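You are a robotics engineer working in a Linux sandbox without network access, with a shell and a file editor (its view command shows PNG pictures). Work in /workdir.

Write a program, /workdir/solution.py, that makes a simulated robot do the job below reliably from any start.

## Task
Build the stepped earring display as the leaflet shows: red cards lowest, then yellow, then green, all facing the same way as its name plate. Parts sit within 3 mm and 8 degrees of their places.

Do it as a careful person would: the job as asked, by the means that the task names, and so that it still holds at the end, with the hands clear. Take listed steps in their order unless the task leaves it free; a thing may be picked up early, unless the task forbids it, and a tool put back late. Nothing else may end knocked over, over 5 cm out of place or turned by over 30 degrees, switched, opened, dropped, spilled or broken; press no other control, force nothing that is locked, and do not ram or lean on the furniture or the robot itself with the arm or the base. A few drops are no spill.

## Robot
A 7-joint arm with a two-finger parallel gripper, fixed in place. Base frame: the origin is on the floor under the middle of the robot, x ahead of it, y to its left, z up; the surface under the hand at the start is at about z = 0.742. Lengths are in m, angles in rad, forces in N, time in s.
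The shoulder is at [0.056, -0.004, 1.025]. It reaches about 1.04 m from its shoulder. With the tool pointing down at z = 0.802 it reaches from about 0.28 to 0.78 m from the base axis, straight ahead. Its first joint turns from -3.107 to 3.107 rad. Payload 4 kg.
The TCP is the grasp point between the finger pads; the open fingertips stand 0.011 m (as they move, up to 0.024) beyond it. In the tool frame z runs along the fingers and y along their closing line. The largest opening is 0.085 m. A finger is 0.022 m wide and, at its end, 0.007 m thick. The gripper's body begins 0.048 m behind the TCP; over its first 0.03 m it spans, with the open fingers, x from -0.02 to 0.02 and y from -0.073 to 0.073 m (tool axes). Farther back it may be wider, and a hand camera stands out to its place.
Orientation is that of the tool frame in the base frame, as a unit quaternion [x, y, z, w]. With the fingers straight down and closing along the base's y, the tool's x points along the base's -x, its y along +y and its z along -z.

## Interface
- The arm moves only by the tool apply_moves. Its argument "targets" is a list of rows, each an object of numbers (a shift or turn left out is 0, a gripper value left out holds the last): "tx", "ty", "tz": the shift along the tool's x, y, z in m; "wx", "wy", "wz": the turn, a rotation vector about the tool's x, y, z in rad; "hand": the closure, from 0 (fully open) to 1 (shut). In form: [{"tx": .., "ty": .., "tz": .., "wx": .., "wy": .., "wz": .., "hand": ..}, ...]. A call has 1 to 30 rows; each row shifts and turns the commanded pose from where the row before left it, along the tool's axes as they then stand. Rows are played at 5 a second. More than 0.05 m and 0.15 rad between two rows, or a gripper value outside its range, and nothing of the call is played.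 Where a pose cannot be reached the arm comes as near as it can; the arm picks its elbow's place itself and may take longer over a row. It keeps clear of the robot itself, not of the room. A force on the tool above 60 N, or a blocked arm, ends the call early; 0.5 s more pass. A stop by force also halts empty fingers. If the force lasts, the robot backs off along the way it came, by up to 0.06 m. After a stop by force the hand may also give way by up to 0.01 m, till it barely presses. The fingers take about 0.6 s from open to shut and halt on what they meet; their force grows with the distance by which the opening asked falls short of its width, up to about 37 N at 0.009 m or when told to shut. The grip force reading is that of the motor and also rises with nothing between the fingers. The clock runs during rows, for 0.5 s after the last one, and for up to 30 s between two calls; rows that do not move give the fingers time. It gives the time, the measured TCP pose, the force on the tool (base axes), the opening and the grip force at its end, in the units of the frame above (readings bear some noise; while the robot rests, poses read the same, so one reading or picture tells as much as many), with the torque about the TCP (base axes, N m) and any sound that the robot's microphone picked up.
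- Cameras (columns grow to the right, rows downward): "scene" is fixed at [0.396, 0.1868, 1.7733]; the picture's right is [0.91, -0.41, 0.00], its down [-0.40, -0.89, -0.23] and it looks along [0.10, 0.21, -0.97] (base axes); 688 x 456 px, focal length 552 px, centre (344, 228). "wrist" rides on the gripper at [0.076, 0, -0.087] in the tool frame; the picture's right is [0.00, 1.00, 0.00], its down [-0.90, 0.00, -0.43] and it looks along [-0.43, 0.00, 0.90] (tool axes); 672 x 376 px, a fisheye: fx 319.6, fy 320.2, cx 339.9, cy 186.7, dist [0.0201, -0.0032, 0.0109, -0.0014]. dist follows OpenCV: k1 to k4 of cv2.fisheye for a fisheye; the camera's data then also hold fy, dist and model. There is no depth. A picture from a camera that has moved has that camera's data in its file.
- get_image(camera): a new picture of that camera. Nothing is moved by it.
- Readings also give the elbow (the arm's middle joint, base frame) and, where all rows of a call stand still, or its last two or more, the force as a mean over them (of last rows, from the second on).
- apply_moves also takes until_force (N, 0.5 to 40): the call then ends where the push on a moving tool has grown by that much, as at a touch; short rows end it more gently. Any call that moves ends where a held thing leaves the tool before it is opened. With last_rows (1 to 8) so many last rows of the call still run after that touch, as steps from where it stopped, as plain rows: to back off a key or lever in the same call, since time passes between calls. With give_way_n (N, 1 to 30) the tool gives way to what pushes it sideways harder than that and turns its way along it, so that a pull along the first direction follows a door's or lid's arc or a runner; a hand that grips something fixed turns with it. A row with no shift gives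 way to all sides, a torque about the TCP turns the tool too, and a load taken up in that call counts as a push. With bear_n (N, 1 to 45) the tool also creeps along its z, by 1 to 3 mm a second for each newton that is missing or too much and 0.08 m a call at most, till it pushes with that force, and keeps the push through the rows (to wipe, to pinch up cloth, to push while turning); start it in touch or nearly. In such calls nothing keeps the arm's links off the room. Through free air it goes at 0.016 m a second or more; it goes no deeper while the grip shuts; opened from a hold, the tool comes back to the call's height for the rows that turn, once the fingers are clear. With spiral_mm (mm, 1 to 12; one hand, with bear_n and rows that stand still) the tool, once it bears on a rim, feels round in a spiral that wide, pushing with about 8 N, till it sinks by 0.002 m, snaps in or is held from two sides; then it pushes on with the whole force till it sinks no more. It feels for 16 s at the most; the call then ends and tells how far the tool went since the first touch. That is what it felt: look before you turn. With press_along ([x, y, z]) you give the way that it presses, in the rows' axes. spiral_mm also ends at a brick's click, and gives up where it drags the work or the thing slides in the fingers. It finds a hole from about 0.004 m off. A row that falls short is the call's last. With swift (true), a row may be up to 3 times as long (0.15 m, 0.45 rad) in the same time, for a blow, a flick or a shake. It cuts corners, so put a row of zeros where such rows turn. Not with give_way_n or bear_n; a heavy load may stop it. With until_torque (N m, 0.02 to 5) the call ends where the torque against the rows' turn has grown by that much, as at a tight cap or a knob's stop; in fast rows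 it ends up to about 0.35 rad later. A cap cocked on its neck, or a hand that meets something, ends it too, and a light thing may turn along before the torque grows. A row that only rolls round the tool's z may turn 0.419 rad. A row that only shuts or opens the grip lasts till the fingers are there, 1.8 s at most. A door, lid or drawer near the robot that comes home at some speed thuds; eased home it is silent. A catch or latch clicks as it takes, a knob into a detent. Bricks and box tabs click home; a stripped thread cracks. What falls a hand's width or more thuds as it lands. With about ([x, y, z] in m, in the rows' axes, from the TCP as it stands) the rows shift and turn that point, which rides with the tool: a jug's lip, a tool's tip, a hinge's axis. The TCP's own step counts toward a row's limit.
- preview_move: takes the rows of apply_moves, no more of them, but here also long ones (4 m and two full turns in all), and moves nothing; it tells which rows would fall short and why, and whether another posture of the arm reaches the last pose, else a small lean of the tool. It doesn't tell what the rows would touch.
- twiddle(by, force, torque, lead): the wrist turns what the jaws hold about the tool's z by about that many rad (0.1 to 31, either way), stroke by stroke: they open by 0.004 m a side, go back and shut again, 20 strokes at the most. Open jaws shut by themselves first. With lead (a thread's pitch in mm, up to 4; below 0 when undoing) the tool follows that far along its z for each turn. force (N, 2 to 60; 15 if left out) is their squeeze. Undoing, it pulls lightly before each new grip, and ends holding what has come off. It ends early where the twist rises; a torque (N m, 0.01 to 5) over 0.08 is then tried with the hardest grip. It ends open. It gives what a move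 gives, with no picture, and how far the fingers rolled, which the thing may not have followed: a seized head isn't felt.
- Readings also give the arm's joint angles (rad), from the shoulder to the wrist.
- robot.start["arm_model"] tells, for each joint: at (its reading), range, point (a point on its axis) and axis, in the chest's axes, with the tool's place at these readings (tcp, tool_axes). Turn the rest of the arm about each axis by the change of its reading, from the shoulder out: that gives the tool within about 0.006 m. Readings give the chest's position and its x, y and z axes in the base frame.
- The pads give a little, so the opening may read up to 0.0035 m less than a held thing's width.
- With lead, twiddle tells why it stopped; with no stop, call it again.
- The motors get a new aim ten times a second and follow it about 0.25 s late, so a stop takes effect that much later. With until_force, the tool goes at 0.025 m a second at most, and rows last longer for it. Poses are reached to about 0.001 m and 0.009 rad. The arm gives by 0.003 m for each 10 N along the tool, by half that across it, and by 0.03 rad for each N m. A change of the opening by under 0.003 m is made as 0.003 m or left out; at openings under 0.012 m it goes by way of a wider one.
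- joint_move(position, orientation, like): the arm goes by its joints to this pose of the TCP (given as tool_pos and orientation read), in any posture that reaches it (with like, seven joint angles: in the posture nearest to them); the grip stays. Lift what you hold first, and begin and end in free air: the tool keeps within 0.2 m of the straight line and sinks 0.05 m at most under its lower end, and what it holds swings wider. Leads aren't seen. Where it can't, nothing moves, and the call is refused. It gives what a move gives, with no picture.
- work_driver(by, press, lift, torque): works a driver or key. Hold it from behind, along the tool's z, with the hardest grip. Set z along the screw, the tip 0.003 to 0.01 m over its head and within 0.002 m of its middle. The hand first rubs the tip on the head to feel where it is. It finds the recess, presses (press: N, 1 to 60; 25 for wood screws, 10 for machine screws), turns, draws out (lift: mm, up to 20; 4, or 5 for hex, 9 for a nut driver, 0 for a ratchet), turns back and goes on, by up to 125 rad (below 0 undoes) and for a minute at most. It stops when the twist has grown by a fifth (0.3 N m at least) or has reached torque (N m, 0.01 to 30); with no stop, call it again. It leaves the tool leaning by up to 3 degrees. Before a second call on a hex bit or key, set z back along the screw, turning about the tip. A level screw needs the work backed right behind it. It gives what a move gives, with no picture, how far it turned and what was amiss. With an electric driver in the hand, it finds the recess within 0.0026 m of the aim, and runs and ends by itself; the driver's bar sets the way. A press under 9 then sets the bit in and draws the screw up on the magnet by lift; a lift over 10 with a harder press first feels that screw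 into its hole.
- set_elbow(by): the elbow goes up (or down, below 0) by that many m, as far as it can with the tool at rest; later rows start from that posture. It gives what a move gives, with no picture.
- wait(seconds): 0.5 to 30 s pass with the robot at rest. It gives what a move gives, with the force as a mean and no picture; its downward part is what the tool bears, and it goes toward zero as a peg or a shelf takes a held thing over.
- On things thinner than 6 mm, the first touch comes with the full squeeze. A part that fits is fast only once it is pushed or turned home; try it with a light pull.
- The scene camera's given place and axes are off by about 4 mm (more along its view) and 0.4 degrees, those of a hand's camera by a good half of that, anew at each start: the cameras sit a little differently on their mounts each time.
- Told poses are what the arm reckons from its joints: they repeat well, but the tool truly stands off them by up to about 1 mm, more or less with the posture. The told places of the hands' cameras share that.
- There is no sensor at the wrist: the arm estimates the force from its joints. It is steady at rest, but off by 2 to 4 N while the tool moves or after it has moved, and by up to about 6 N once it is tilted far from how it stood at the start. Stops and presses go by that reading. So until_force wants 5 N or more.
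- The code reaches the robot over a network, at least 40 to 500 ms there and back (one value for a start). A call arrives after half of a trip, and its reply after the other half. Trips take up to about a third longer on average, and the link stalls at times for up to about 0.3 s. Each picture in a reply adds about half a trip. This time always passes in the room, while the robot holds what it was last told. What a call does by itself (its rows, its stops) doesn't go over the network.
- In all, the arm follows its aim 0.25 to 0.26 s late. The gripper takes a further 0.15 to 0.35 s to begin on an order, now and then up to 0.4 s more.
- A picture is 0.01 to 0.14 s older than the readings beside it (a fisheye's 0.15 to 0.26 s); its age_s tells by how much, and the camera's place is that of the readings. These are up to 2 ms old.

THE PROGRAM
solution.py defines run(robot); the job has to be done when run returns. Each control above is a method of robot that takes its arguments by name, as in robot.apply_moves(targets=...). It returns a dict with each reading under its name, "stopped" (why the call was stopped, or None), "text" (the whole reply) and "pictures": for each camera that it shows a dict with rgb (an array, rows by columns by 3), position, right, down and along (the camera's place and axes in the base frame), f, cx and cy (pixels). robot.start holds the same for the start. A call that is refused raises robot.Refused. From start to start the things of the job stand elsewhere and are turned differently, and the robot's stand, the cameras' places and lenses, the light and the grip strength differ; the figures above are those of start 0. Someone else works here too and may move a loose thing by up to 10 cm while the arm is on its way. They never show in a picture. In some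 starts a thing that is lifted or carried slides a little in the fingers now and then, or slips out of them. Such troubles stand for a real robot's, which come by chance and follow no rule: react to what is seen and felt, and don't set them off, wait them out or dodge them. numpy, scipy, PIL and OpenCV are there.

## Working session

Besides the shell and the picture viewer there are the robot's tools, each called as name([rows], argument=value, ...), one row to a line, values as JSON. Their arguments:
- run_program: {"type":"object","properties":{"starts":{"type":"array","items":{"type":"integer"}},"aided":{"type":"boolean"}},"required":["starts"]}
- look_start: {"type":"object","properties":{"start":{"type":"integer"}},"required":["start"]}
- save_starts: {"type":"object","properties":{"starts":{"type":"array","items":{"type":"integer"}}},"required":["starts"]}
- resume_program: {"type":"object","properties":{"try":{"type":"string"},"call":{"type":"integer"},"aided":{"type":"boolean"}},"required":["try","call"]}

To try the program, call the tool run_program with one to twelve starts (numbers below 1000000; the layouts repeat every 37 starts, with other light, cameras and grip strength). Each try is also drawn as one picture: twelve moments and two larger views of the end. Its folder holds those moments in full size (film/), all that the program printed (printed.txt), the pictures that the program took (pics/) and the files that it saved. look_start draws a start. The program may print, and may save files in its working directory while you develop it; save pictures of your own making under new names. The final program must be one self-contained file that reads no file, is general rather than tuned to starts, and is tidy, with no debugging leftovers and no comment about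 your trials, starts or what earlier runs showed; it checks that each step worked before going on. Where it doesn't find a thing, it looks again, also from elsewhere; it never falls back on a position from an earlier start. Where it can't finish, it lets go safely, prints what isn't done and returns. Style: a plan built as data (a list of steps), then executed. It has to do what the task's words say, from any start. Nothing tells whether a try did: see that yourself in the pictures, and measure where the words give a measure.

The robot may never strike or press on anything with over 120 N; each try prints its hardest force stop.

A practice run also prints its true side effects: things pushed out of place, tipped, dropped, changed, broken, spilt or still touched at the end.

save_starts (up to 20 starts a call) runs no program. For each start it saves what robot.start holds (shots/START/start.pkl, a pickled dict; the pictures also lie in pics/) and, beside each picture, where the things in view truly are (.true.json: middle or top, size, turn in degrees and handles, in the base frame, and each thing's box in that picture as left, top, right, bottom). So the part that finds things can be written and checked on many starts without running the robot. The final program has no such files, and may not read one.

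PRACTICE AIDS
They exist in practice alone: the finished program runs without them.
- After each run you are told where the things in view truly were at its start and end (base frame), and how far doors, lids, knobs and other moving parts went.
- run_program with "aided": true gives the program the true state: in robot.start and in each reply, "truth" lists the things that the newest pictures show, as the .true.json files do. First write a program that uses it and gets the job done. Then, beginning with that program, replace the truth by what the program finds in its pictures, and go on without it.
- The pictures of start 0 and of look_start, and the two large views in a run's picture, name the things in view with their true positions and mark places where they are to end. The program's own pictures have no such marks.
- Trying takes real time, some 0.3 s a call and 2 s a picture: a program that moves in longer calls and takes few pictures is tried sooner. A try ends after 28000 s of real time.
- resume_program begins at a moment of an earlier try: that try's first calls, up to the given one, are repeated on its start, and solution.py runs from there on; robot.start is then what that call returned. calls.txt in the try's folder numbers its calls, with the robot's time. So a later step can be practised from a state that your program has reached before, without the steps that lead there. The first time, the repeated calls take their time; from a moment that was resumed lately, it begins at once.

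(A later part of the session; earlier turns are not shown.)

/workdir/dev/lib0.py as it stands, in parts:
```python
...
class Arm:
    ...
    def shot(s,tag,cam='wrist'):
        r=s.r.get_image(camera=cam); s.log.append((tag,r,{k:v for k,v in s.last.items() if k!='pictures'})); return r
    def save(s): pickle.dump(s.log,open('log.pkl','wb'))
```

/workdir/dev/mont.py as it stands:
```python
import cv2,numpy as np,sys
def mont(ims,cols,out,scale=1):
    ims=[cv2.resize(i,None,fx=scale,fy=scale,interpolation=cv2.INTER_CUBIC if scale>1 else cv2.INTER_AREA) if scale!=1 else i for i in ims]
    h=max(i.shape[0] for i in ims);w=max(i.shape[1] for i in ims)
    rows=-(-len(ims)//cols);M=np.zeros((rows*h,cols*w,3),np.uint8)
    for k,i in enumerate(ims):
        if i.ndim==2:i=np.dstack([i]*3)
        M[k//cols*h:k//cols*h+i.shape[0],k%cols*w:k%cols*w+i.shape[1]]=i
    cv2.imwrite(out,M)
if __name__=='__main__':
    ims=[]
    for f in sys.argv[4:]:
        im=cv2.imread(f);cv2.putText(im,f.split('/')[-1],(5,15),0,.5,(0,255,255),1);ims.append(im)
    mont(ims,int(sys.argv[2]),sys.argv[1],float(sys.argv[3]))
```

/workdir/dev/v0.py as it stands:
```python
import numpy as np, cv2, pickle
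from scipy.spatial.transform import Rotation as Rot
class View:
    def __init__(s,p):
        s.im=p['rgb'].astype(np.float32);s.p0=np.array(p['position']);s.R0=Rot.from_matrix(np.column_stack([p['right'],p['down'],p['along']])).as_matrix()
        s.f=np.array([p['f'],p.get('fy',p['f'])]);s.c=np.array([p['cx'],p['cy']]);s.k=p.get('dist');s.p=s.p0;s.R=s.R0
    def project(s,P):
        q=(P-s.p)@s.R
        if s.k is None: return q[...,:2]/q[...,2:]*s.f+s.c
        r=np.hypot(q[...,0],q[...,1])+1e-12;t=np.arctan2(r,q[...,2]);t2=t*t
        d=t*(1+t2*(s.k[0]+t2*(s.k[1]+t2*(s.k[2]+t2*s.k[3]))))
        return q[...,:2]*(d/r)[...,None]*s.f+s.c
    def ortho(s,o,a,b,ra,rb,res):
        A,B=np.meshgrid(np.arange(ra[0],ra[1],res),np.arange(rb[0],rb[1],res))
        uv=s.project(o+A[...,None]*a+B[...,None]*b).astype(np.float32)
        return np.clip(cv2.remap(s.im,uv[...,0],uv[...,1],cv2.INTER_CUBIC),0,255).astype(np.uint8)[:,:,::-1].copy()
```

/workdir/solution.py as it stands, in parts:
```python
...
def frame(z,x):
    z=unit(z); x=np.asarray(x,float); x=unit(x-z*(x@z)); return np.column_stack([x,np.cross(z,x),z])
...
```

```bash
cd /workdir; cat > src/10_geometry.py <<'E'
# ---------------------------------------------------------------- geometry

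UP = np.array([0.0, 0.0, 1.0])
AXES = np.eye(3)


def unit(v):
    v = np.asarray(v, float)
    return v / (np.linalg.norm(v, axis=-1, keepdims=True) + 1e-12)


def pose(p=(0, 0, 0), rotation=AXES):
    """A 4 x 4 transform from a position and a rotation matrix or rotation vector."""
    rotation = np.asarray(rotation, float)
    T = np.eye(4)
    T[:3, :3] = rotation if rotation.ndim == 2 else cv2.Rodrigues(rotation)[0]
    T[:3, 3] = p
    return T


def shift(x=0.0, y=0.0, z=0.0):
    return pose((x, y, z))


def turn(x=0.0, y=0.0, z=0.0):
    return pose(rotation=(x, y, z))


def inverse(T):
    return pose(-T[:3, :3].T @ T[:3, 3], T[:3, :3].T)


def apply(T, points):
    return np.asarray(points, float) @ T[:3, :3].T + T[:3, 3]


def moved(T, by=(0, 0, 0), spin=(0, 0, 0)):
    """T shifted, and turned about its own origin, along the axes of the frame it is given in."""
    return pose(T[:3, 3] + by, pose(rotation=spin)[:3, :3] @ T[:3, :3])


def raised(T, height):
    return moved(T, height * UP)


def difference(T, S):
    """The shift and the rotation vector with which moved() takes S to T."""
    return T[:3, 3] - S[:3, 3], Rotation.from_matrix(T[:3, :3] @ S[:3, :3].T).as_rotvec()


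def distance(T, S):
    return float(np.linalg.norm(T[:3, 3] - S[:3, 3]))


def heading(T):
    return float(np.arctan2(T[1, 0], T[0, 0]))


def tilt(T):
    return float(np.arccos(np.clip(T[2, 2], -1, 1)))


def levelled(T):
    return pose(T[:3, 3], (0, 0, heading(T)))


def wrap(angle):
    return (angle + np.pi) % (2 * np.pi) - np.pi


def edge_rows(points, along, inward, dark):
    """Edge samples as rows: point, tangent, inward direction, 1 where the inside is darker."""
    rows = np.empty((len(points), 10))
    rows[:, 0:3], rows[:, 3:6], rows[:, 6:9], rows[:, 9] = points, along, inward, dark
    return rows


def line(a, b, inward, spacing, dark=0):
    count = max(1, int(round(np.linalg.norm(b - a) / spacing)))
    s = (np.arange(count)[:, None] + 0.5) / count
    return edge_rows(a + s * (b - a), unit(b - a), inward, dark)


def circle(centre, radius, spacing, dark=0):
    count = max(12, int(round(2 * np.pi * radius / spacing)))
    angle = np.arange(count) * 2 * np.pi / count
    out = np.column_stack([np.cos(angle), np.sin(angle), np.zeros(count)])
    return edge_rows(centre + radius * out, np.cross(UP, out), -out, dark)


class Box:
    def __init__(self, low, high, spacing=0.004):
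        self.low, self.high, self.spacing = np.array(low, float), np.array(high, float), spacing

    def edges(self, eye):
        rows = []
        ends = (self.low, self.high)
        faces = (eye < self.low, eye > self.high)
        for i, j, k in ((0, 1, 2), (1, 2, 0), (2, 0, 1)):
            for s, t in itertools.product((0, 1), repeat=2):
                if faces[s][j] or faces[t][k]:
                    a = self.low.copy()
                    a[j], a[k] = ends[s][j], ends[t][k]
                    b = a.copy()
                    b[i] = self.high[i]
                    rows.append(line(a, b, (1 - 2 * s) * AXES[j] + (1 - 2 * t) * AXES[k], self.spacing))
        return rows

    def hides(self, eye, points, grow):
        ray = points - eye + 1e-12
        a, b = (self.low - grow - eye) / ray, (self.high + grow - eye) / ray
        enter, leave = np.minimum(a, b).max(1), np.maximum(a, b).min(1)
        return (enter < leave) & (enter < 1) & (leave > 0)

    def gap(self, points):
        """Distance of points from the solid, below zero inside it."""
        d = np.maximum(self.low - points, points - self.high)
        return np.linalg.norm(np.maximum(d, 0), axis=1) + np.minimum(d.max(1), 0)

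    def skin(self, spacing):
        ticks = [np.linspace(a, b, max(2, int(np.ceil((b - a) / spacing)) + 1))
                 for a, b in zip(self.low, self.high)]
        points = np.stack(np.meshgrid(*ticks), -1).reshape(-1, 3)
        return points[self.gap(points) > -1e-9]


class Cylinder:
    """Stands along z on the point foot; its upper rim may be chamfered."""

    def __init__(self, foot, radius, height, chamfer=0.0, spacing=0.0015):
        self.foot, self.radius, self.height = np.array(foot, float), radius, height
        self.chamfer, self.spacing = chamfer, spacing

    def edges(self, eye):
        to_eye = eye - self.foot
        far = max(np.hypot(*to_eye[:2]), 1.001 * self.radius)
        shoulder = (self.height - self.chamfer) * UP
        rows = []
        for centre, radius, open_end in (
                (self.foot, self.radius, to_eye[2] < 0),
                (self.foot + self.height * UP, self.radius - self.chamfer, to_eye[2] > self.height)):
            rim = circle(centre, radius, self.spacing)
            rows.append(rim if open_end else rim[-rim[:, 6:9] @ to_eye > radius])
        for side in (-1, 1):
            angle = np.arctan2(to_eye[1], to_eye[0]) + side * np.arccos(self.radius / far)
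            out = np.array([np.cos(angle), np.sin(angle), 0])
            start = self.foot + self.radius * out
            rows.append(line(start, start + shoulder, -out, self.spacing))
        return rows

    def hides(self, eye, points, grow):
        ray, start = points - eye + 1e-12, eye - self.foot
        a, b = (ray[:, :2] ** 2).sum(1), ray[:, :2] @ start[:2]
        root = np.sqrt(np.maximum(b * b - a * (start[:2] @ start[:2] - (self.radius + grow) ** 2), 0))
        low, high = (-grow - start[2]) / ray[:, 2], (self.height + grow - start[2]) / ray[:, 2]
        enter = np.maximum((-b - root) / a, np.minimum(low, high))
        leave = np.minimum((-b + root) / a, np.maximum(low, high))
        return (enter < leave) & (enter < 1) & (leave > 0)

    def gap(self, points):
        q = points - self.foot
        d = np.column_stack([np.hypot(q[:, 0], q[:, 1]) - self.radius,
                             np.maximum(-q[:, 2], q[:, 2] - self.height)])
        return np.linalg.norm(np.maximum(d, 0), axis=1) + np.minimum(d.max(1), 0)

    def skin(self, spacing):
        heights = np.linspace(0, self.height, int(np.ceil(self.height / spacing)) + 1)
        return np.vstack([circle(self.foot + z * UP, self.radius, spacing)[:, :3] for z in heights])


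E
cat > dev/ba.py <<'E'
# offline: measure the parts' dimensions and the camera's behaviour
import sys,itertools,pickle,numpy as np,cv2
from scipy.spatial.transform import Rotation
from scipy.ndimage import gaussian_filter1d
exec(open('/workdir/src/10_geometry.py').read())
sys.path.insert(0,'/workdir/dev')
from v0 import View
from mont import mont
np.set_printoptions(precision=2,suppress=True,linewidth=200)
G=dict(bx=.125,by=.08,bh=.016,px=.107,py0=-.056,py1=0,py2=.056,pr=.004,ph=.014,ch=.001,rx=.12,ry=.013,rh=.016,hx=.107,hr=.0047,sp=.063,sl=.0232,sw=.00175,qr=.011,sh=.03,th=.06,qp=.004,qh=.014,bias=0,f=1,cx=0,cy=0)
def shape(kind,G):
    marks=[]
    if kind=='base':
        S=[Box((-G['bx'],-G['by'],0),(G['bx'],G['by'],G['bh']),.0051)]+[Cylinder((s*G['px'],G[k],G['bh']),G['pr'],G['ph'],G['ch']) for s in(-1,1) for k in('py0','py1','py2')]
    elif kind=='rail':
        S=[Box((-G['rx'],-G['ry'],0),(G['rx'],G['ry'],G['rh']),.0051)]
        for s in(-1,1): marks.append(circle(np.array([s*G['hx'],0,G['rh']]),G['hr'],.002,1))
        for k in(-1,0,1):
            c=np.array([k*G['sp'],0,G['rh']])
            for s in(-1,1):
                marks.append(line(c+[-.021,s*G['sw'],0],c+[.021,s*G['sw'],0],[0,-s,0],.003,1))
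                marks.append(line(c+[s*G['sl'],-.0005,0],c+[s*G['sl'],.0005,0],[-s,0,0],.0005,1))
    else:
        h=G['sh'] if kind=='short' else G['th']
        S=[Cylinder((0,0,0),G['qr'],h),Cylinder((0,0,h),G['qp'],G['qh'],G['ch'])]
    return S,marks
def fingers(w):
    return [Box(*np.sort(np.array([(-x,s*(w/2+y0),z0),(x,s*(w/2+y1),z1)]),0)) for s in(-1,1) for x,y0,y1,z0,z1 in((.011,0,.008,-.03,.012),(.008,0,.016,-.04,.004),(.014,0,.04,-.06,-.025))]
CAM=pose((.0747,-.0011,-.088),np.column_stack([[0,1,0],[-.9026,0,-.4305],[-.4305,0,.9026]]))
def rows_of(kind,G,eye):
    S,m=shape(kind,G);return np.vstack([r for s in S for r in s.edges(eye)]+m)
def match(v,uv,nrm,dark,W):
    s=np.arange(-W-2,W+2.01,.5);tan=nrm[:,::-1]*[1,-1]
    prof=0
    for t in(-1,0,1):
        q=(uv[:,None]+s[None,:,None]*nrm[:,None]+t*.7*tan[:,None]).astype(np.float32)
        prof=prof+cv2.remap(v.im,q[...,0],q[...,1],cv2.INTER_CUBIC)/3
    g=gaussian_filter1d(prof,1.3,axis=1,order=1)*2
    mag=np.where(dark[:,None]>0,np.maximum(-g.sum(2)/3**.5,0),np.linalg.norm(g,axis=2))
    pk=(mag[:,1:-1]>=mag[:,:-2])&(mag[:,1:-1]>mag[:,2:])&(abs(s[1:-1])<=W)
    sc=pk*np.sqrt(mag[:,1:-1])*np.exp(-(s[1:-1]/W)**2)
    i=sc.argmax(1)+1;a=np.arange(len(uv));l,c,r=mag[a,i-1],mag[a,i],mag[a,i+1]
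    off=s[i]+.25*(l-r)/np.minimum(l-2*c+r,-1e-6)
    return np.clip(off,-W,W),np.where(sc.max(1)>0,np.clip((c-3)/10,0,1),0)
def solve(V,parts,free,mount,vs=(.0002,.0003),sched=(8,8,5,5,3,3,2,1.5,1.5,1.5),ms=(.01,.02),ps=None):
    D=np.zeros((len(V),6));nv=len(V);N=6+6*nv+6*len(parts)+len(free)
    for v in V:v.f0=getattr(v,'f0',v.f);v.c0=getattr(v,'c0',v.c)
    for it,W in enumerate(sched):
        H=np.zeros((N,N));b=np.zeros(N);res=[]
        for k,v in enumerate(V):
            v.f=v.f0*G['f'];v.c=v.c0+[G['cx'],G['cy']]
            T0=pose(v.p0,v.R0);C=moved(T0,D[k,:3],D[k,3:])@pose(mount[:3],mount[3:]);v.p,v.R=C[:3,3],C[:3,:3]
            tool=T0@inverse(CAM);v.dbg=[]
            for j,(kind,T) in enumerate(parts):
                eye=apply(inverse(T),v.p);E=rows_of(kind,G,eye);P=apply(T,E[:,:3]);uv=v.project(P)
                ok=(uv>6).all(1)&(uv<[665,369]).all(1)&(np.linalg.norm(uv-v.c,axis=1)<340)
                for k2,T2 in parts:
                    I=inverse(T2)
                    for s in shape(k2,G)[0]: ok&=~s.hides(apply(I,v.p),apply(I,P),-.0011 if isinstance(s,Cylinder) and T2 is T and s.chamfer else -.0002)
                I=inverse(tool)
                for s in fingers(.085): ok&=~s.hides(apply(I,v.p),apply(I,P),.003)
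                if ok.sum()<5: continue
                t=unit(v.project(P+1e-4*E[:,3:6]@T[:3,:3].T)-uv);n=t[:,::-1]*[1,-1]
                n*=np.sign(((v.project(P+1e-4*E[:,6:9]@T[:3,:3].T)-uv)*n).sum(1))[:,None]
                P,uv,n=P[ok],uv[ok],n[ok]
                off,w=match(v,uv,n,E[ok,9],W);off=off-G['bias']*E[ok,9]
                g=np.column_stack([((v.project(P+1e-5*a)-uv)*n).sum(1)/1e-5 for a in AXES])
                J=np.zeros((len(P),N));cr=np.cross(P-v.p,g)
                J[:,:3]=-g@v.R;J[:,3:6]=-cr@v.R;J[:,6+6*k:9+6*k]=-g;J[:,9+6*k:12+6*k]=-cr
                o=6+6*nv+6*j;J[:,o:o+3]=g;J[:,o+3:o+6]=np.cross(P-T[:3,3],g)
                if it>2:
                  for i,key in enumerate(free):
                    if key=='bias':col=E[ok,9]
                    elif key=='f':col=((uv-v.c)*n).sum(1)
                    elif key in('cx','cy'):col=n[:,int(key=='cy')]
                    else:
                        E2=rows_of(kind,{**G,key:G[key]+1e-8},eye)
                        col=((apply(T,E2[ok,:3])-P)*g).sum(1)/1e-8 if len(E2)==len(E) else 0
                    J[:,N-len(free)+i]=col
                w=w/(1+(off/(W/4))**2)/.3**2
                H+=J.T@(J*w[:,None]);b+=J.T@(w*off);res.append(off[w>0]);v.dbg.append((uv,uv+off[:,None]*n,w))
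        pr=np.r_[np.repeat(ms,3),np.tile(np.repeat(vs,3),nv),np.tile(ps or [1,1,1,1e-5,1e-5,1],len(parts)),[1]*len(free)]**-2.
        cur=np.r_[mount,D.ravel(),np.zeros(N-6-6*nv)]
        x=np.linalg.solve(H+np.diag(pr),b-pr*cur)
        mount+=x[:6];D+=x[6:6+6*nv].reshape(-1,6)
        for j,p in enumerate(parts):o=6+6*nv+6*j;p[1]=moved(p[1],x[o:o+3],x[o+3:o+6])
        for i,key in enumerate(free):G[key]+=x[N-len(free)+i]
    print('med res',np.median(abs(np.concatenate(res))),'mount',mount*1000)
    return D
def parts0():
    P=lambda x,y,a:pose((x,y,.742),(0,0,np.radians(a)))
    return [['base',P(.555,.46,-54)],['rail',P(.344,.337,-55)],['rail',P(.448,.292,-55)],['rail',P(.45,.39,-57)],['short',P(.704,.218,0)],['short',P(.588,.194,0)],['tall',P(.798,.185,0)],['tall',P(.72,.341,0)]]
if __name__=='__main__':
    L=pickle.load(open('runs/004_start0/log.pkl','rb'))
    V=[View(r['pictures']['wrist']) for t,r,l in L if t in('cal','post')]
    parts=parts0();mount=np.zeros(6)
    solve(V,parts,[],mount)
    D=solve(V,parts,[k for k in G if k not in('bx',)],mount,sched=(3,3,2,2,2,1.5,1.5,1.5))
    print({k:round(float(v)*1000,2) for k,v in G.items()})
    for k,T in parts:print(k,T[:3,3]*1000,np.degrees(heading(T)))
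    print((D*1000).std(0));print(D*1000)
    pickle.dump((parts,mount,G),open('/tmp/ba.pkl','wb'))
E
time python3 dev/ba.py
```

```text
med res 0.20491483807563782 mount [ 2.84 -4.09  0.13 -0.23 -0.65 -3.21]
med res 0.14211869984865189 mount [ 2.72 -4.39  0.46  0.09 -2.24 -3.03]
{'bx': 125.0, 'by': 79.86, 'bh': 14.7, 'px': 105.43, 'py0': -55.0, 'py1': 0.16, 'py2': 55.47, 'pr': 3.77, 'ph': 14.34, 'ch': 0.89, 'rx': 120.32, 'ry': 13.08, 'rh': 15.8, 'hx': 105.33, 'hr': 4.44, 'sp': 62.2, 'sl': 22.85, 'sw': 1.77, 'qr': 10.79, 'sh': 29.41, 'th': 59.62, 'qp': 3.8, 'qh': 14.25, 'bias': 89.21, 'f': 999.87, 'cx': -628.22, 'cy': -404.74}
base [554.77 459.78 743.66] -53.91307725426221
rail [343.81 337.02 743.11] -55.455561456588725
rail [448.08 291.07 743.1 ] -55.06964301022925
rail [449.86 389.57 743.11] -56.921780886792746
short [704.49 216.93 743.5 ] -28.80761929364035
short [587.7  193.1  743.58] -32.25347936526991
tall [798.48 184.48 743.51] -19.596712790376596
tall [720.8  340.45 743.29] 24.479301436197485
[0.23 0.29 0.2  0.39 0.27 0.44]
[[ 0.03  0.25  0.02 -0.18 -0.24  0.3 ]
 [-0.33 -0.04 -0.24 -0.32  0.1   0.92]
 [-0.2   0.12  0.07 -0.39  0.    0.36]
 [-0.02 -0.09 -0.   -0.41  0.03  0.31]
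 [ 0.24  0.04  0.22 -0.34  0.14  0.63]
 [-0.18  0.37 -0.21 -0.19  0.63  0.07]
 [ 0.05 -0.12 -0.11  0.52  0.11  0.24]
 [-0.3   0.09 -0.14  0.6   0.02 -0.27]
 [-0.39  0.13 -0.01  0.47  0.21  0.26]
 [-0.04  0.16 -0.18  0.64 -0.04 -0.6 ]
 [-0.1   0.21 -0.04  0.39  0.04 -0.38]
 [ 0.02  0.23  0.24 -0.24 -0.26 -0.74]
 [ 0.03 -0.44  0.42  0.57  0.62  0.24]
 [-0.25  0.56 -0.23  0.15 -0.59 -0.37]
 [ 0.13  0.03 -0.08  0.71 -0.13 -0.3 ]
 [ 0.07 -0.03 -0.24  0.33  0.03 -0.38]
 [ 0.45 -0.65  0.25  0.17  0.13 -0.19]
 [ 0.35 -0.52 -0.09 -0.2  -0.11 -0.  ]
 [ 0.31 -0.04 -0.02 -0.28 -0.25 -0.53]
 [ 0.14 -0.25  0.37 -0.27 -0.03  0.54]]
real	0m19.889s
user	0m37.972s
sys	0m0.525s
```

```bash
cd /workdir; cat > /tmp/t.py <<'E'
import sys,glob,json;sys.path.insert(0,'dev')
from ba import *
import ba
parts,mount,G0=pickle.load(open('/tmp/ba.pkl','rb'));G.update(G0)
rec=pickle.load(open('runs/005_start0/rec.pkl','rb'))
F=sorted(glob.glob('runs/005_start0/pics/*wrist.png'))[1:];print(len(F),len(rec))
V=[]
for f in F[:41]:
    p=json.load(open(f[:-3]+'json'));p['rgb']=cv2.imread(f)[:,:,::-1];V.append(View(p))
parts=[p for p in parts if p[0] in('rail','base')]
D=solve(V,parts,[],mount,vs=(.002,.0005),sched=(3,2,1.5,1.5,1.5),ms=(1,1))
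M=Rotation.from_matrix([Rotation.from_quat(r[4]).as_matrix().T@r[6] for r in rec]).mean().as_matrix()
out=[]
for v,r,d in zip(V,rec,D):
    C=pose((.07471,-.00112,-.088),M);far=shift(z=.19)
    told=pose(v.p0,v.R0)@inverse(C)@far;true=moved(pose(v.p0,v.R0),d[:3],d[3:])@inverse(C)@far;cmd=pose(r[1],r[2])@far
    out.append(np.r_[told[:3,3]-cmd[:3,3],true[:3,3]-cmd[:3,3],r[3]-r[1]]*1000)
out=np.array(out);out-=out.mean(0)
for r,o in zip(rec,out):print(r[0],o[:3],o[3:6],o[6:])
print(out.std(0),(out[:,:3]-out[:,3:6]).std(0),(out[:,6:]-out[:,3:6]).std(0))
R0=Rotation.from_quat([0.001,1,0,0.001])
for r in rec[57:67]:
    R=Rotation.from_matrix(r[6]@M.T);print(np.degrees((Rotation.from_matrix(rec[56][6]@M.T).inv()*R).as_rotvec()),np.degrees((R*Rotation.from_matrix(rec[56][6]@M.T).inv()).as_rotvec()))
E
python3 /tmp/t.py
```

```text
73 73
med res 0.18573572242958358 mount [-80.77  19.03   0.58  -2.15  -8.57   4.94]
jm [ 0.06  0.33 -0.36] [-0.19  0.41 -0.13] [-0.24  0.31 -0.21]
dx [-0.23  0.36 -0.26] [-0.28  0.14 -0.13] [-0.44  0.11 -0.21]
dx [-0.54  0.24 -0.26] [-0.58  0.12 -0.14] [-0.74  0.11 -0.21]
dx [ 0.01 -0.34 -0.19] [-0.01 -0.32 -0.26] [-0.04 -0.19 -0.21]
dx [-0.26 -0.29 -0.08] [-0.3  -0.25 -0.16] [-0.34 -0.19 -0.11]
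dx [-0.55 -0.4  -0.08] [-0.59 -0.28 -0.21] [-0.64 -0.19 -0.11]
dx [ 0.29  0.25 -0.17] [ 0.38  0.2  -0.32] [ 0.46  0.21 -0.31]
dx [ 0.03  0.31 -0.06] [ 0.1   0.27 -0.22] [ 0.16  0.21 -0.21]
dx [-0.26  0.31 -0.06] [-0.18  0.26 -0.21] [-0.14  0.31 -0.21]
-dx [ 0.02  0.29 -0.07] [ 0.09  0.24 -0.2 ] [ 0.16  0.21 -0.21]
-dx [ 0.32  0.29 -0.07] [ 0.41  0.25 -0.19] [ 0.46  0.31 -0.21]
-dx [ 0.63  0.31 -0.06] [ 0.7   0.25 -0.21] [ 0.76  0.31 -0.21]
-dx [-0.23 -0.19 -0.07] [-0.27 -0.2  -0.06] [-0.14 -0.09 -0.11]
-dx [ 0.06 -0.19 -0.07] [-0.01 -0.23 -0.16] [ 0.16 -0.09 -0.21]
-dx [ 0.34 -0.21 -0.07] [ 0.27 -0.25 -0.17] [ 0.46 -0.09 -0.21]
-dx [-0.23  0.18 -0.27] [-0.35  0.23 -0.1 ] [-0.34  0.31  0.09]
-dx [ 0.11  0.13 -0.37] [-0.03  0.16 -0.15] [ 0.06  0.31 -0.01]
dxz [-0.12  0.08 -0.06] [-0.17  0.12  0.06] [-0.14  0.11 -0.21]
dxz [-0.25  0.18  0.05] [-0.49  0.1   0.01] [-0.14  0.01 -0.11]
dxz [-0.5   0.12 -0.17] [-0.43  0.18 -0.01] [-0.34  0.11 -0.21]
dxz [-0.41  0.24 -0.25] [-0.4   0.18 -0.2 ] [-0.24  0.21 -0.11]
dxz [ 0.31 -0.23 -0.26] [ 0.22 -0.26  0.19] [ 0.16 -0.19  0.29]
dxz [-0.3  -0.06  0.25] [-0.13 -0.26  0.05] [-0.14 -0.29  0.09]
rand [-0.38  0.08  0.21] [-0.38 -0.19 -0.23] [-0.48 -0.09 -0.03]
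rand [ 0.23 -0.08 -0.13] [0.24 0.22 0.12] [0.29 0.15 0.11]
rand [-0.12 -0.52  0.1 ] [-0.1  -0.5   0.05] [-0.15 -0.54  0.04]
rand [0.2  0.3  0.13] [0.34 0.23 0.12] [0.15 0.34 0.09]
rand [ 0.02 -0.09  0.13] [ 0.06 -0.1   0.25] [ 0.   -0.23  0.29]
rand [-0.14 -0.14  0.19] [-0.11  0.03  0.27] [-0.31  0.    0.16]
rand [0.2  0.1  0.44] [0.12 0.02 0.39] [ 0.1  -0.15  0.3 ]
rand [ 0.65 -0.52  0.1 ] [ 0.44 -0.37  0.23] [ 0.51 -0.46  0.35]
rand [-0.04 -0.01 -0.15] [0.03 0.05 0.19] [-0.1  -0.14  0.21]
rand [-0.19 -0.51  0.05] [-0.12 -0.47 -0.1 ] [-0.01 -0.45 -0.3 ]
down [ 0.12 -0.3  -0.07] [-0.04 -0.37 -0.09] [-0.01 -0.25 -0.3 ]
down [ 0.1  -0.1   0.05] [ 0.25  0.05 -0.08] [-0.01  0.05  0.  ]
down [ 0.12 -0.02  0.12] [ 0.08 -0.    0.17] [-0.01  0.05  0.3 ]
down [0.1  0.18 0.35] [0.35 0.1  0.37] [0.49 0.15 0.6 ]
down [ 0.3  -0.02  0.45] [0.24 0.02 0.31] [ 0.29 -0.05  0.4 ]
still [ 0.17 -0.04  0.35] [0.28 0.07 0.32] [ 0.19 -0.05  0.3 ]
still [ 0.18 -0.02  0.35] [0.29 0.09 0.32] [ 0.19 -0.05  0.3 ]
still [ 0.17 -0.02  0.35] [0.28 0.08 0.33] [ 0.19 -0.05  0.3 ]
[0.28 0.25 0.22 0.3  0.23 0.21 0.32 0.23 0.24] [0.11 0.11 0.16] [0.12 0.09 0.11]
[ 2.28 -0.72  4.16] [ 1.94 -1.39 -4.16]
[ 3.57 -3.02  6.53] [ 4.56 -1.03 -6.53]
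[-0.17 -5.6   1.74] [ 4.37  3.5  -1.74]
[-1.67 -4.69  3.66] [ 2.74  4.16 -3.66]
[ 0.22 -4.62  5.1 ] [ 3.82  2.6  -5.1 ]
[ 5.51 -6.32  3.53] [ 8.36 -0.59 -3.53]
[-0.54 -5.18  0.43] [ 3.81  3.55 -0.43]
[-5.83 -5.11  5.6 ] [ 0.58  7.73 -5.6 ]
[-3.51 -1.52  6.06] [-0.9   3.71 -6.06]
[ 0.89 -2.79 11.19] [  2.77   0.97 -11.19]
```

```bash
cd /workdir; cat > /tmp/t.py <<'E'
import sys;sys.path.insert(0,'dev')
from v0 import *
from scipy.optimize import least_squares
np.set_printoptions(precision=3,suppress=True)
s=pickle.load(open('shots/0/start.pkl','rb'));S=View(s['pictures']['scene']);W=View(s['pictures']['wrist'])
L=[View(r['pictures']['wrist']) for t,r,l in pickle.load(open('runs/003_start0/log.pkl','rb')) if t=='leaf']
a=np.radians(-54);B=np.array([[np.cos(a),np.sin(a),0],[-np.sin(a),np.cos(a),0],[0,0,1]])
def tri(*o):
    r=least_squares(lambda p:np.concatenate([v.project(p)-uv for v,uv in o]),[.6,.3,.8]);return B@(r.x-[.555,.46,.742]),r.cost
print('top right',tri((S,(596,89)),(L[0],(66/1.4,432/1.4))))
print('bottom left',tri((S,(321,103)),(L[0],(680/1.4,213/1.4))))
print('bottom right',tri((S,(501,213)),(L[0],(172/1.4,58/1.4))))
print('green vial top',tri((S,(591,320)),(W,(401,333))),'red',tri((S,(621,339)),(W,(367,350))))
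for i in range(0,38,2):
    im=pickle.load(open(f'shots/{i}/start.pkl','rb'))['pictures']['wrist']['rgb'].astype(float)
    p=im[335:360,150:180];print(i,p.mean((0,1)).round(1),(p-cv2.GaussianBlur(p,(0,0),2)).std().round(1),end=' | ')
E
python3 /tmp/t.py
cat > src/00_head.py <<'E'
"""Builds the stepped earring display.

The job is the list PLAN at the end of this file. Every part is found in pictures, measured by
fitting its outline to them, carried to its seat, lowered until it touches and then checked.
Lengths are in metres, angles in radians, and poses are 4 x 4 transforms.
"""

import itertools
from collections import namedtuple
from functools import cached_property, lru_cache

import cv2
import numpy as np
from scipy import ndimage
from scipy.spatial.transform import Rotation


class Trouble(Exception):
    """A step did not work out; it may be tried again."""


class Dropped(Trouble):
    """The part has left the fingers."""


E
cat > src/20_parts.py <<'E'
# ---------------------------------------------------------------- the parts
# A part's origin is the middle of its underside. Its front, if it has one, looks along -y.

BOARD = 0.016             # thickness of the base and of a rail
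PIN = 0.014               # height of the pins on the base and on the posts
PIN_X = 0.105
ROW_PITCH = 0.055
RISE = 0.030              # from one row to the next
SLOT_PITCH = 0.062
SLOT_DEPTH = 0.011
POST_RADIUS = 0.0108
CARD_HEIGHT = 0.060
BAND = 0.016              # the coloured strip at the top of a card's front
COLOURS = ("red", "yellow", "green")

# marks: (edge samples, normal of the face that bears them); width: what the jaws span;
# depth: how far the part sinks from its first touch until it is home
Shape = namedtuple("Shape", "family solids marks height width depth")


def pin(x, y, z):
    return Cylinder((x, y, z), 0.0038, PIN, chamfer=0.0008)


def base_shape():
    pins = [pin(side * PIN_X, row * ROW_PITCH, BOARD) for side in (-1, 1) for row in (-1, 0, 1)]
    return Shape("base", [Box((-0.125, -0.08, 0), (0.125, 0.08, BOARD))] + pins, [], BOARD, 0.16, 0)


def post_shape(height):
    solids = [Cylinder((0, 0, 0), POST_RADIUS, height), pin(0, 0, height)]
    return Shape("post", solids, [], height, 0.022, PIN)


def rail_shape():
    rows = [circle(np.array([side * PIN_X, 0, BOARD]), 0.00445, 0.0015, dark=1) for side in (-1, 1)]
    for slot, side in itertools.product((-1, 0, 1), (-1, 1)):
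        flank = np.array([slot * SLOT_PITCH, side * 0.00175, BOARD])
        end = np.array([slot * SLOT_PITCH + side * 0.0228, 0, BOARD])
        rows.append(line(flank - 0.021 * AXES[0], flank + 0.021 * AXES[0], -side * AXES[1], 0.003, dark=1))
        rows.append(line(end - 0.0007 * AXES[1], end + 0.0007 * AXES[1], -side * AXES[0], 0.0004, dark=1))
    body = Box((-0.12, -0.013, 0), (0.12, 0.013, BOARD))
    return Shape("rail", [body], [(np.vstack(rows), UP)], BOARD, 0.026, PIN)


def card_shape():
    body = Box((-0.022, -0.001, 0), (0.022, 0.001, CARD_HEIGHT), spacing=0.0015)
    middle = np.array([0, -0.001, CARD_HEIGHT - BAND])
    border = line(middle - 0.02 * AXES[0], middle + 0.02 * AXES[0], UP, 0.003, dark=1)
    return Shape("card", [body], [(border, -AXES[1])], CARD_HEIGHT, 0.002, SLOT_DEPTH)


SHAPES = {"base": base_shape(), "rail": rail_shape(),
          "short post": post_shape(RISE), "tall post": post_shape(2 * RISE),
          **{f"{colour} card": card_shape() for colour in COLOURS}}
SLOT_WALLS = Box((-0.03, -0.013, -0.005), (0.03, 0.013, SLOT_DEPTH))


class Part:
    def __init__(self, kind, at, slotted=False):
        self.kind, self.shape, self.pose = kind, SHAPES[kind], at
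        self.slotted = slotted      # a card whose foot is hidden in a slot

    @property
    def middle(self):
        return apply(self.pose, self.shape.height / 2 * UP)

    @property
    def solids(self):
        return self.shape.solids + [SLOT_WALLS] * self.slotted

    def edges(self, eye):
        """The edge samples that face the eye, in the robot's frame."""
        eye = apply(inverse(self.pose), eye)
        rows = [r for solid in self.shape.solids for r in solid.edges(eye)]
        rows += [r[unit(eye - r[:, :3]) @ normal > 0.12] for r, normal in self.shape.marks]
        rows = np.vstack(rows)
        rows[:, :9] = (rows[:, :9].reshape(-1, 3) @ self.pose[:3, :3].T).reshape(-1, 9)
        rows[:, :3] += self.pose[:3, 3]
        return rows

    def hides(self, eye, points, grow):
        back = inverse(self.pose)
        eye, points = apply(back, eye), apply(back, points)
        return np.any([solid.hides(eye, points, grow) for solid in self.solids], axis=0)

    def gap(self, points):
        points = apply(inverse(self.pose), points)
        return min(float(solid.gap(points).min()) for solid in self.solids)


@lru_cache(maxsize=None)
def skin(kind):
    """Points on a part's surface, in its own frame."""
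    return np.vstack([solid.skin(0.008) for solid in SHAPES[kind].solids])


# ---------------------------------------------------------------- the hand

WIDEST = 0.085


def fingertip(opening):
    """How far the fingertips stand beyond the TCP; the fingers swing on 57.5 mm links."""
    return float(np.sqrt(0.0575 ** 2 - (opening / 2 - 0.0057) ** 2)) - 0.033


def finger_boxes(opening):
    inner, tip = opening / 2, fingertip(opening)
    layers = ((0.011, inner + 0.0075, tip - 0.039, tip),
              (0.008, inner + 0.015, tip - 0.040, tip - 0.007),
              (0.014, inner + 0.022, tip - 0.046, tip - 0.038),
              (0.018, inner + 0.034, tip - 0.058, tip - 0.044),
              (0.020, min(inner + 0.048, 0.075), tip - 0.074, tip - 0.056),
              (0.020, min(inner + 0.062, 0.075), -0.1, tip - 0.072))
    return [Box(*np.sort([(-x, side * inner, back), (x, side * outer, front)], axis=0))
            for side in (-1, 1) for x, outer, back, front in layers]


@lru_cache(maxsize=None)
def hand_skin(opening):
    """Points on the fingers, the palm and the hand's camera, in the tool's frame."""
    bulk = (Cylinder((0, 0, -0.2), 0.045, 0.135), Box((0.05, -0.022, -0.13), (0.1, 0.022, -0.075)))
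    return np.vstack([box.skin(0.008) for box in finger_boxes(opening)] + [solid.skin(0.02) for solid in bulk])


E
cat > src/50_arm.py <<'E'
# ---------------------------------------------------------------- the arm

def tool_pose(point, camera_side, lean=(0, 0, 0)):
    """Fingers down with the camera toward the heading camera_side, then turned by lean."""
    return moved(pose(point, (0, 0, camera_side)) @ turn(x=np.pi), spin=lean)


class Arm:
    """Moves the tool to poses given in the robot's frame."""

    def __init__(self, robot):
        self.robot, self.reading = robot, robot.start
        self.aim = self.tool
        model = robot.start["arm_model"]
        joints = np.array(model["point"])
        self.shoulder = np.array([*joints[0, :2], joints[1, 2]]) + robot.start["chest position"]
        self.upper, self.fore, self.hand = np.linalg.norm(np.diff([*joints[1::2], model["tcp"]], axis=0), axis=1)
        self.span = self.upper + self.fore - 0.007

    @property
    def tool(self):
        return pose(self.reading["tool_pos"], Rotation.from_quat(self.reading["orientation"]).as_matrix())

    @property
    def opening(self):
        return self.reading["opening"]

    def bearing(self, point):
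        return float(np.arctan2(point[1] - self.shoulder[1], point[0] - self.shoulder[0]))

    def outward(self, point):
        return unit((point - self.shoulder) * [1, 1, 0])

    def wrist(self, T):
        """The wrist's centre as seen from the shoulder."""
        return T[:3, 3] - self.hand * T[:3, 2] - self.shoulder

    def posture(self, T):
        """The joint angles for a tool pose with the elbow up, or None where it is out of reach."""
        wrist = self.wrist(T)
        length = np.linalg.norm(wrist)
        if not 0.26 < length <= self.span:
            return None
        side = unit(np.cross(UP, wrist))
        lift = np.arccos((self.upper ** 2 + length ** 2 - self.fore ** 2) / (2 * self.upper * length))
        upper = np.cos(lift) * unit(wrist) + np.sin(lift) * np.cross(unit(wrist), side)
        fore = unit(wrist - self.upper * upper)
        hinge = unit(np.cross(fore, T[:3, 2]))
        return np.array([np.arctan2(wrist[1], wrist[0]), np.arctan2(np.cross(UP, upper) @ side, upper[2]), 0,
                         np.arccos(upper @ fore), np.arctan2(np.cross(hinge, side) @ fore, hinge @ side),
                         np.arccos(fore @ T[:3, 2]), np.arctan2(-hinge @ T[:3, 0], -hinge @ T[:3, 1]) * -1])

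    def strain(self, T):
        """0 for an easy pose, more near the arm's limits, infinite beyond them."""
        q = self.posture(T)
        if q is None or abs(q[4]) > 1.5 or not 0.25 < q[5] < 2.0 or abs(q[6]) > 2.8:
            return np.inf
        return 4 * max(0.0, 0.5 - q[3]) + 4 * max(0.0, 0.5 - q[5]) + 2 * max(0.0, abs(q[6]) - 2.3)

    def overreach(self, T, spare=0.0):
        """How much nearer to the robot a pose has to come to be reached."""
        wrist = self.wrist(T)
        return float(np.hypot(*wrist[:2]) - np.sqrt(max((self.span - spare) ** 2 - wrist[2] ** 2, 0.01)))

    def drawn_in(self, T):
        return moved(T, -max(0.0, self.overreach(T, 0.0005)) * unit(self.wrist(T) * [1, 1, 0]))

    def arc(self, start, goal):
        """Poses from start to goal round the robot, rolling the way that the wrist allows."""
        def polar(T):
            bearing = self.bearing(T[:3, 3])
            lean = unit(np.cross(-UP, T[:3, 2])) * np.arccos(np.clip(-T[2, 2], -1, 1))
            roll = wrap(heading(moved(T, spin=-lean)) - bearing)
            radius = np.hypot(*(T[:2, 3] - self.shoulder[:2]))
            return np.array([bearing, radius, T[2, 3], roll, *apply(turn(z=-bearing), lean)])

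        a, b = polar(start), polar(goal)
        count = int(max(distance(start, goal) / 0.03, np.abs(b - a).max() / 0.11)) + 1
        path = []
        for bearing, radius, z, roll, *lean in np.linspace(a, b, count + 1)[1:]:
            around = pose((*self.shoulder[:2], 0), (0, 0, bearing))
            path.append(around @ tool_pose((radius, 0, z), roll, lean))
        return path

    def follow(self, path, step=0.04, rest=0, opening=None, touch=None):
        """Plays a list of poses. Tells whether it ended at a touch."""
        rows, at = [], self.aim
        for goal in path:
            by, spin = difference(goal, at)
            count = int(max(np.linalg.norm(by) / step, np.linalg.norm(spin) / 0.145)) + 1
            for _ in range(count):
                values = np.concatenate([by @ at[:3, :3], spin @ at[:3, :3]]) / count
                rows.append(dict(zip(("tx", "ty", "tz", "wx", "wy", "wz"), map(float, values))))
                at = moved(at, by / count, spin / count)
        rows += [{"tx": 0.0} for _ in range(rest)]
        if opening is not None:
            rows[0]["hand"] = float(np.clip(1 - opening / WIDEST, 0, 1))
        options = {} if touch is None else {"until_force": touch}
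        for first in range(0, len(rows), 30):
            self.reading = self.robot.apply_moves(targets=rows[first:first + 30], **options)
            if self.reading["stopped"]:
                self.aim = self.tool
                print("STOP", self.reading["stopped"])  # DEBUG
                if touch is None:
                    raise Trouble(f"the arm was stopped ({self.reading['stopped']})")
                return True
        miss, twist = difference(self.tool, at)
        if np.linalg.norm(miss) > 0.008 or np.linalg.norm(twist) > 0.05:
            self.aim = self.tool
            raise Trouble("the arm fell short of its goal")
        self.aim = moved(at, miss / 2, twist * (np.linalg.norm(twist) > 0.012))
        return False

    def go(self, goal, **how):
        return self.follow([goal], **how)

    def shift_by(self, by, **how):
        return self.go(moved(self.aim, by), **how)

    def set_opening(self, opening):
        self.follow([], rest=3, opening=opening)

    def unfold(self, goal):
        """Goes to a pose in free air by the joints, ending with the elbow up."""
        self.reading = self.robot.joint_move(
            position=goal[:3, 3].tolist(), orientation=Rotation.from_matrix(goal[:3, :3]).as_quat().tolist(),
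            like=self.posture(goal).tolist())
        self.aim = self.tool


E
cat > dev/collect.py <<'E'
import pickle
def run(robot):
    np.set_printoptions(precision=2,suppress=True,linewidth=200)
    A=Arm(robot);log=[]
    s=robot.start['pictures']['scene'];z0=.742
    aim=s['position']+s['along']*(z0-s['position'][2])/s['along'][2]
    b=A.bearing(aim)
    def P(db,r,h,roll,lean):
        return pose((*A.shoulder[:2],0),(0,0,b+db))@tool_pose((r,0,z0+h),roll,(0,-lean,0))
    def shot(tag,cam='wrist'):
        log.append((tag,robot.get_image(camera=cam)['pictures'][cam],{k:v for k,v in A.reading.items() if k!='pictures'}))
    poses=[P(0,.45,.27,-1.57,0),P(-.45,.45,.27,-.8,.2),P(-.45,.6,.25,0,.45),P(0,.6,.25,0,.45),P(.4,.55,.22,0,.45),P(.45,.3,.17,1.57,0),P(0,.45,.27,1.57,0)]
    try: A.unfold(poses[0])
    except robot.Refused as e: print('refused',e)
    print(A.reading['t'],A.reading['joint angles'],A.posture(A.tool))
    for T in poses:
        A.follow(A.arc(A.aim,T),rest=2);shot('survey')
    print(A.reading['t'],A.reading['joint angles'],A.posture(A.tool))
    A.follow(A.arc(A.aim,P(-1,.4,.3,1,0)),rest=2);shot('scene','scene')
    pickle.dump((robot.start,log),open('log.pkl','wb'))
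E
cat src/00_head.py src/10_geometry.py src/20_parts.py src/50_arm.py dev/collect.py > solution.py
```

```text
top right (array([0.258, 0.248, 0.269]), np.float64(0.9106414406194072))
bottom left (array([-0.159,  0.123,  0.02 ]), np.float64(1.1663832999131059))
bottom right (array([0.249, 0.103, 0.015]), np.float64(6.418031028089538))
green vial top (array([ 0.455, -0.027,  0.1  ]), np.float64(3.031168137637046)) red (array([ 0.509, -0.035,  0.11 ]), np.float64(10.142771104037193))
0 [33.7 31.4 29.8] 1.0 | 2 [32.2 31.  28.5] 2.4 | 4 [30.  28.1 26.2] 2.4 | 6 [44.9 43.4 39.3] 2.3 | 8 [31.7 28.4 24.9] 2.4 | 10 [46.4 43.9 39.4] 3.1 | 12 [31.8 33.2 34.6] 2.7 | 14 [38.4 36.6 31.4] 3.1 | 16 [33.8 29.6 29.7] 2.5 | 18 [36.4 25.7 17.7] 1.4 | 20 [43.3 41.1 32.2] 8.7 | 22 [22.8 22.8 20.9] 1.0 | 24 [32.  27.5 25.4] 2.9 | 26 [29.2 27.7 23. ] 2.7 | 28 [50.1 41.5 35.7] 2.5 | 30 [27.3 28.3 26.2] 2.0 | 32 [34.8 36.7 37.4] 2.7 | 34 [41.6 40.1 35.7] 1.6 | 36 [33.6 31.1 30.5] 3.0 | 
```

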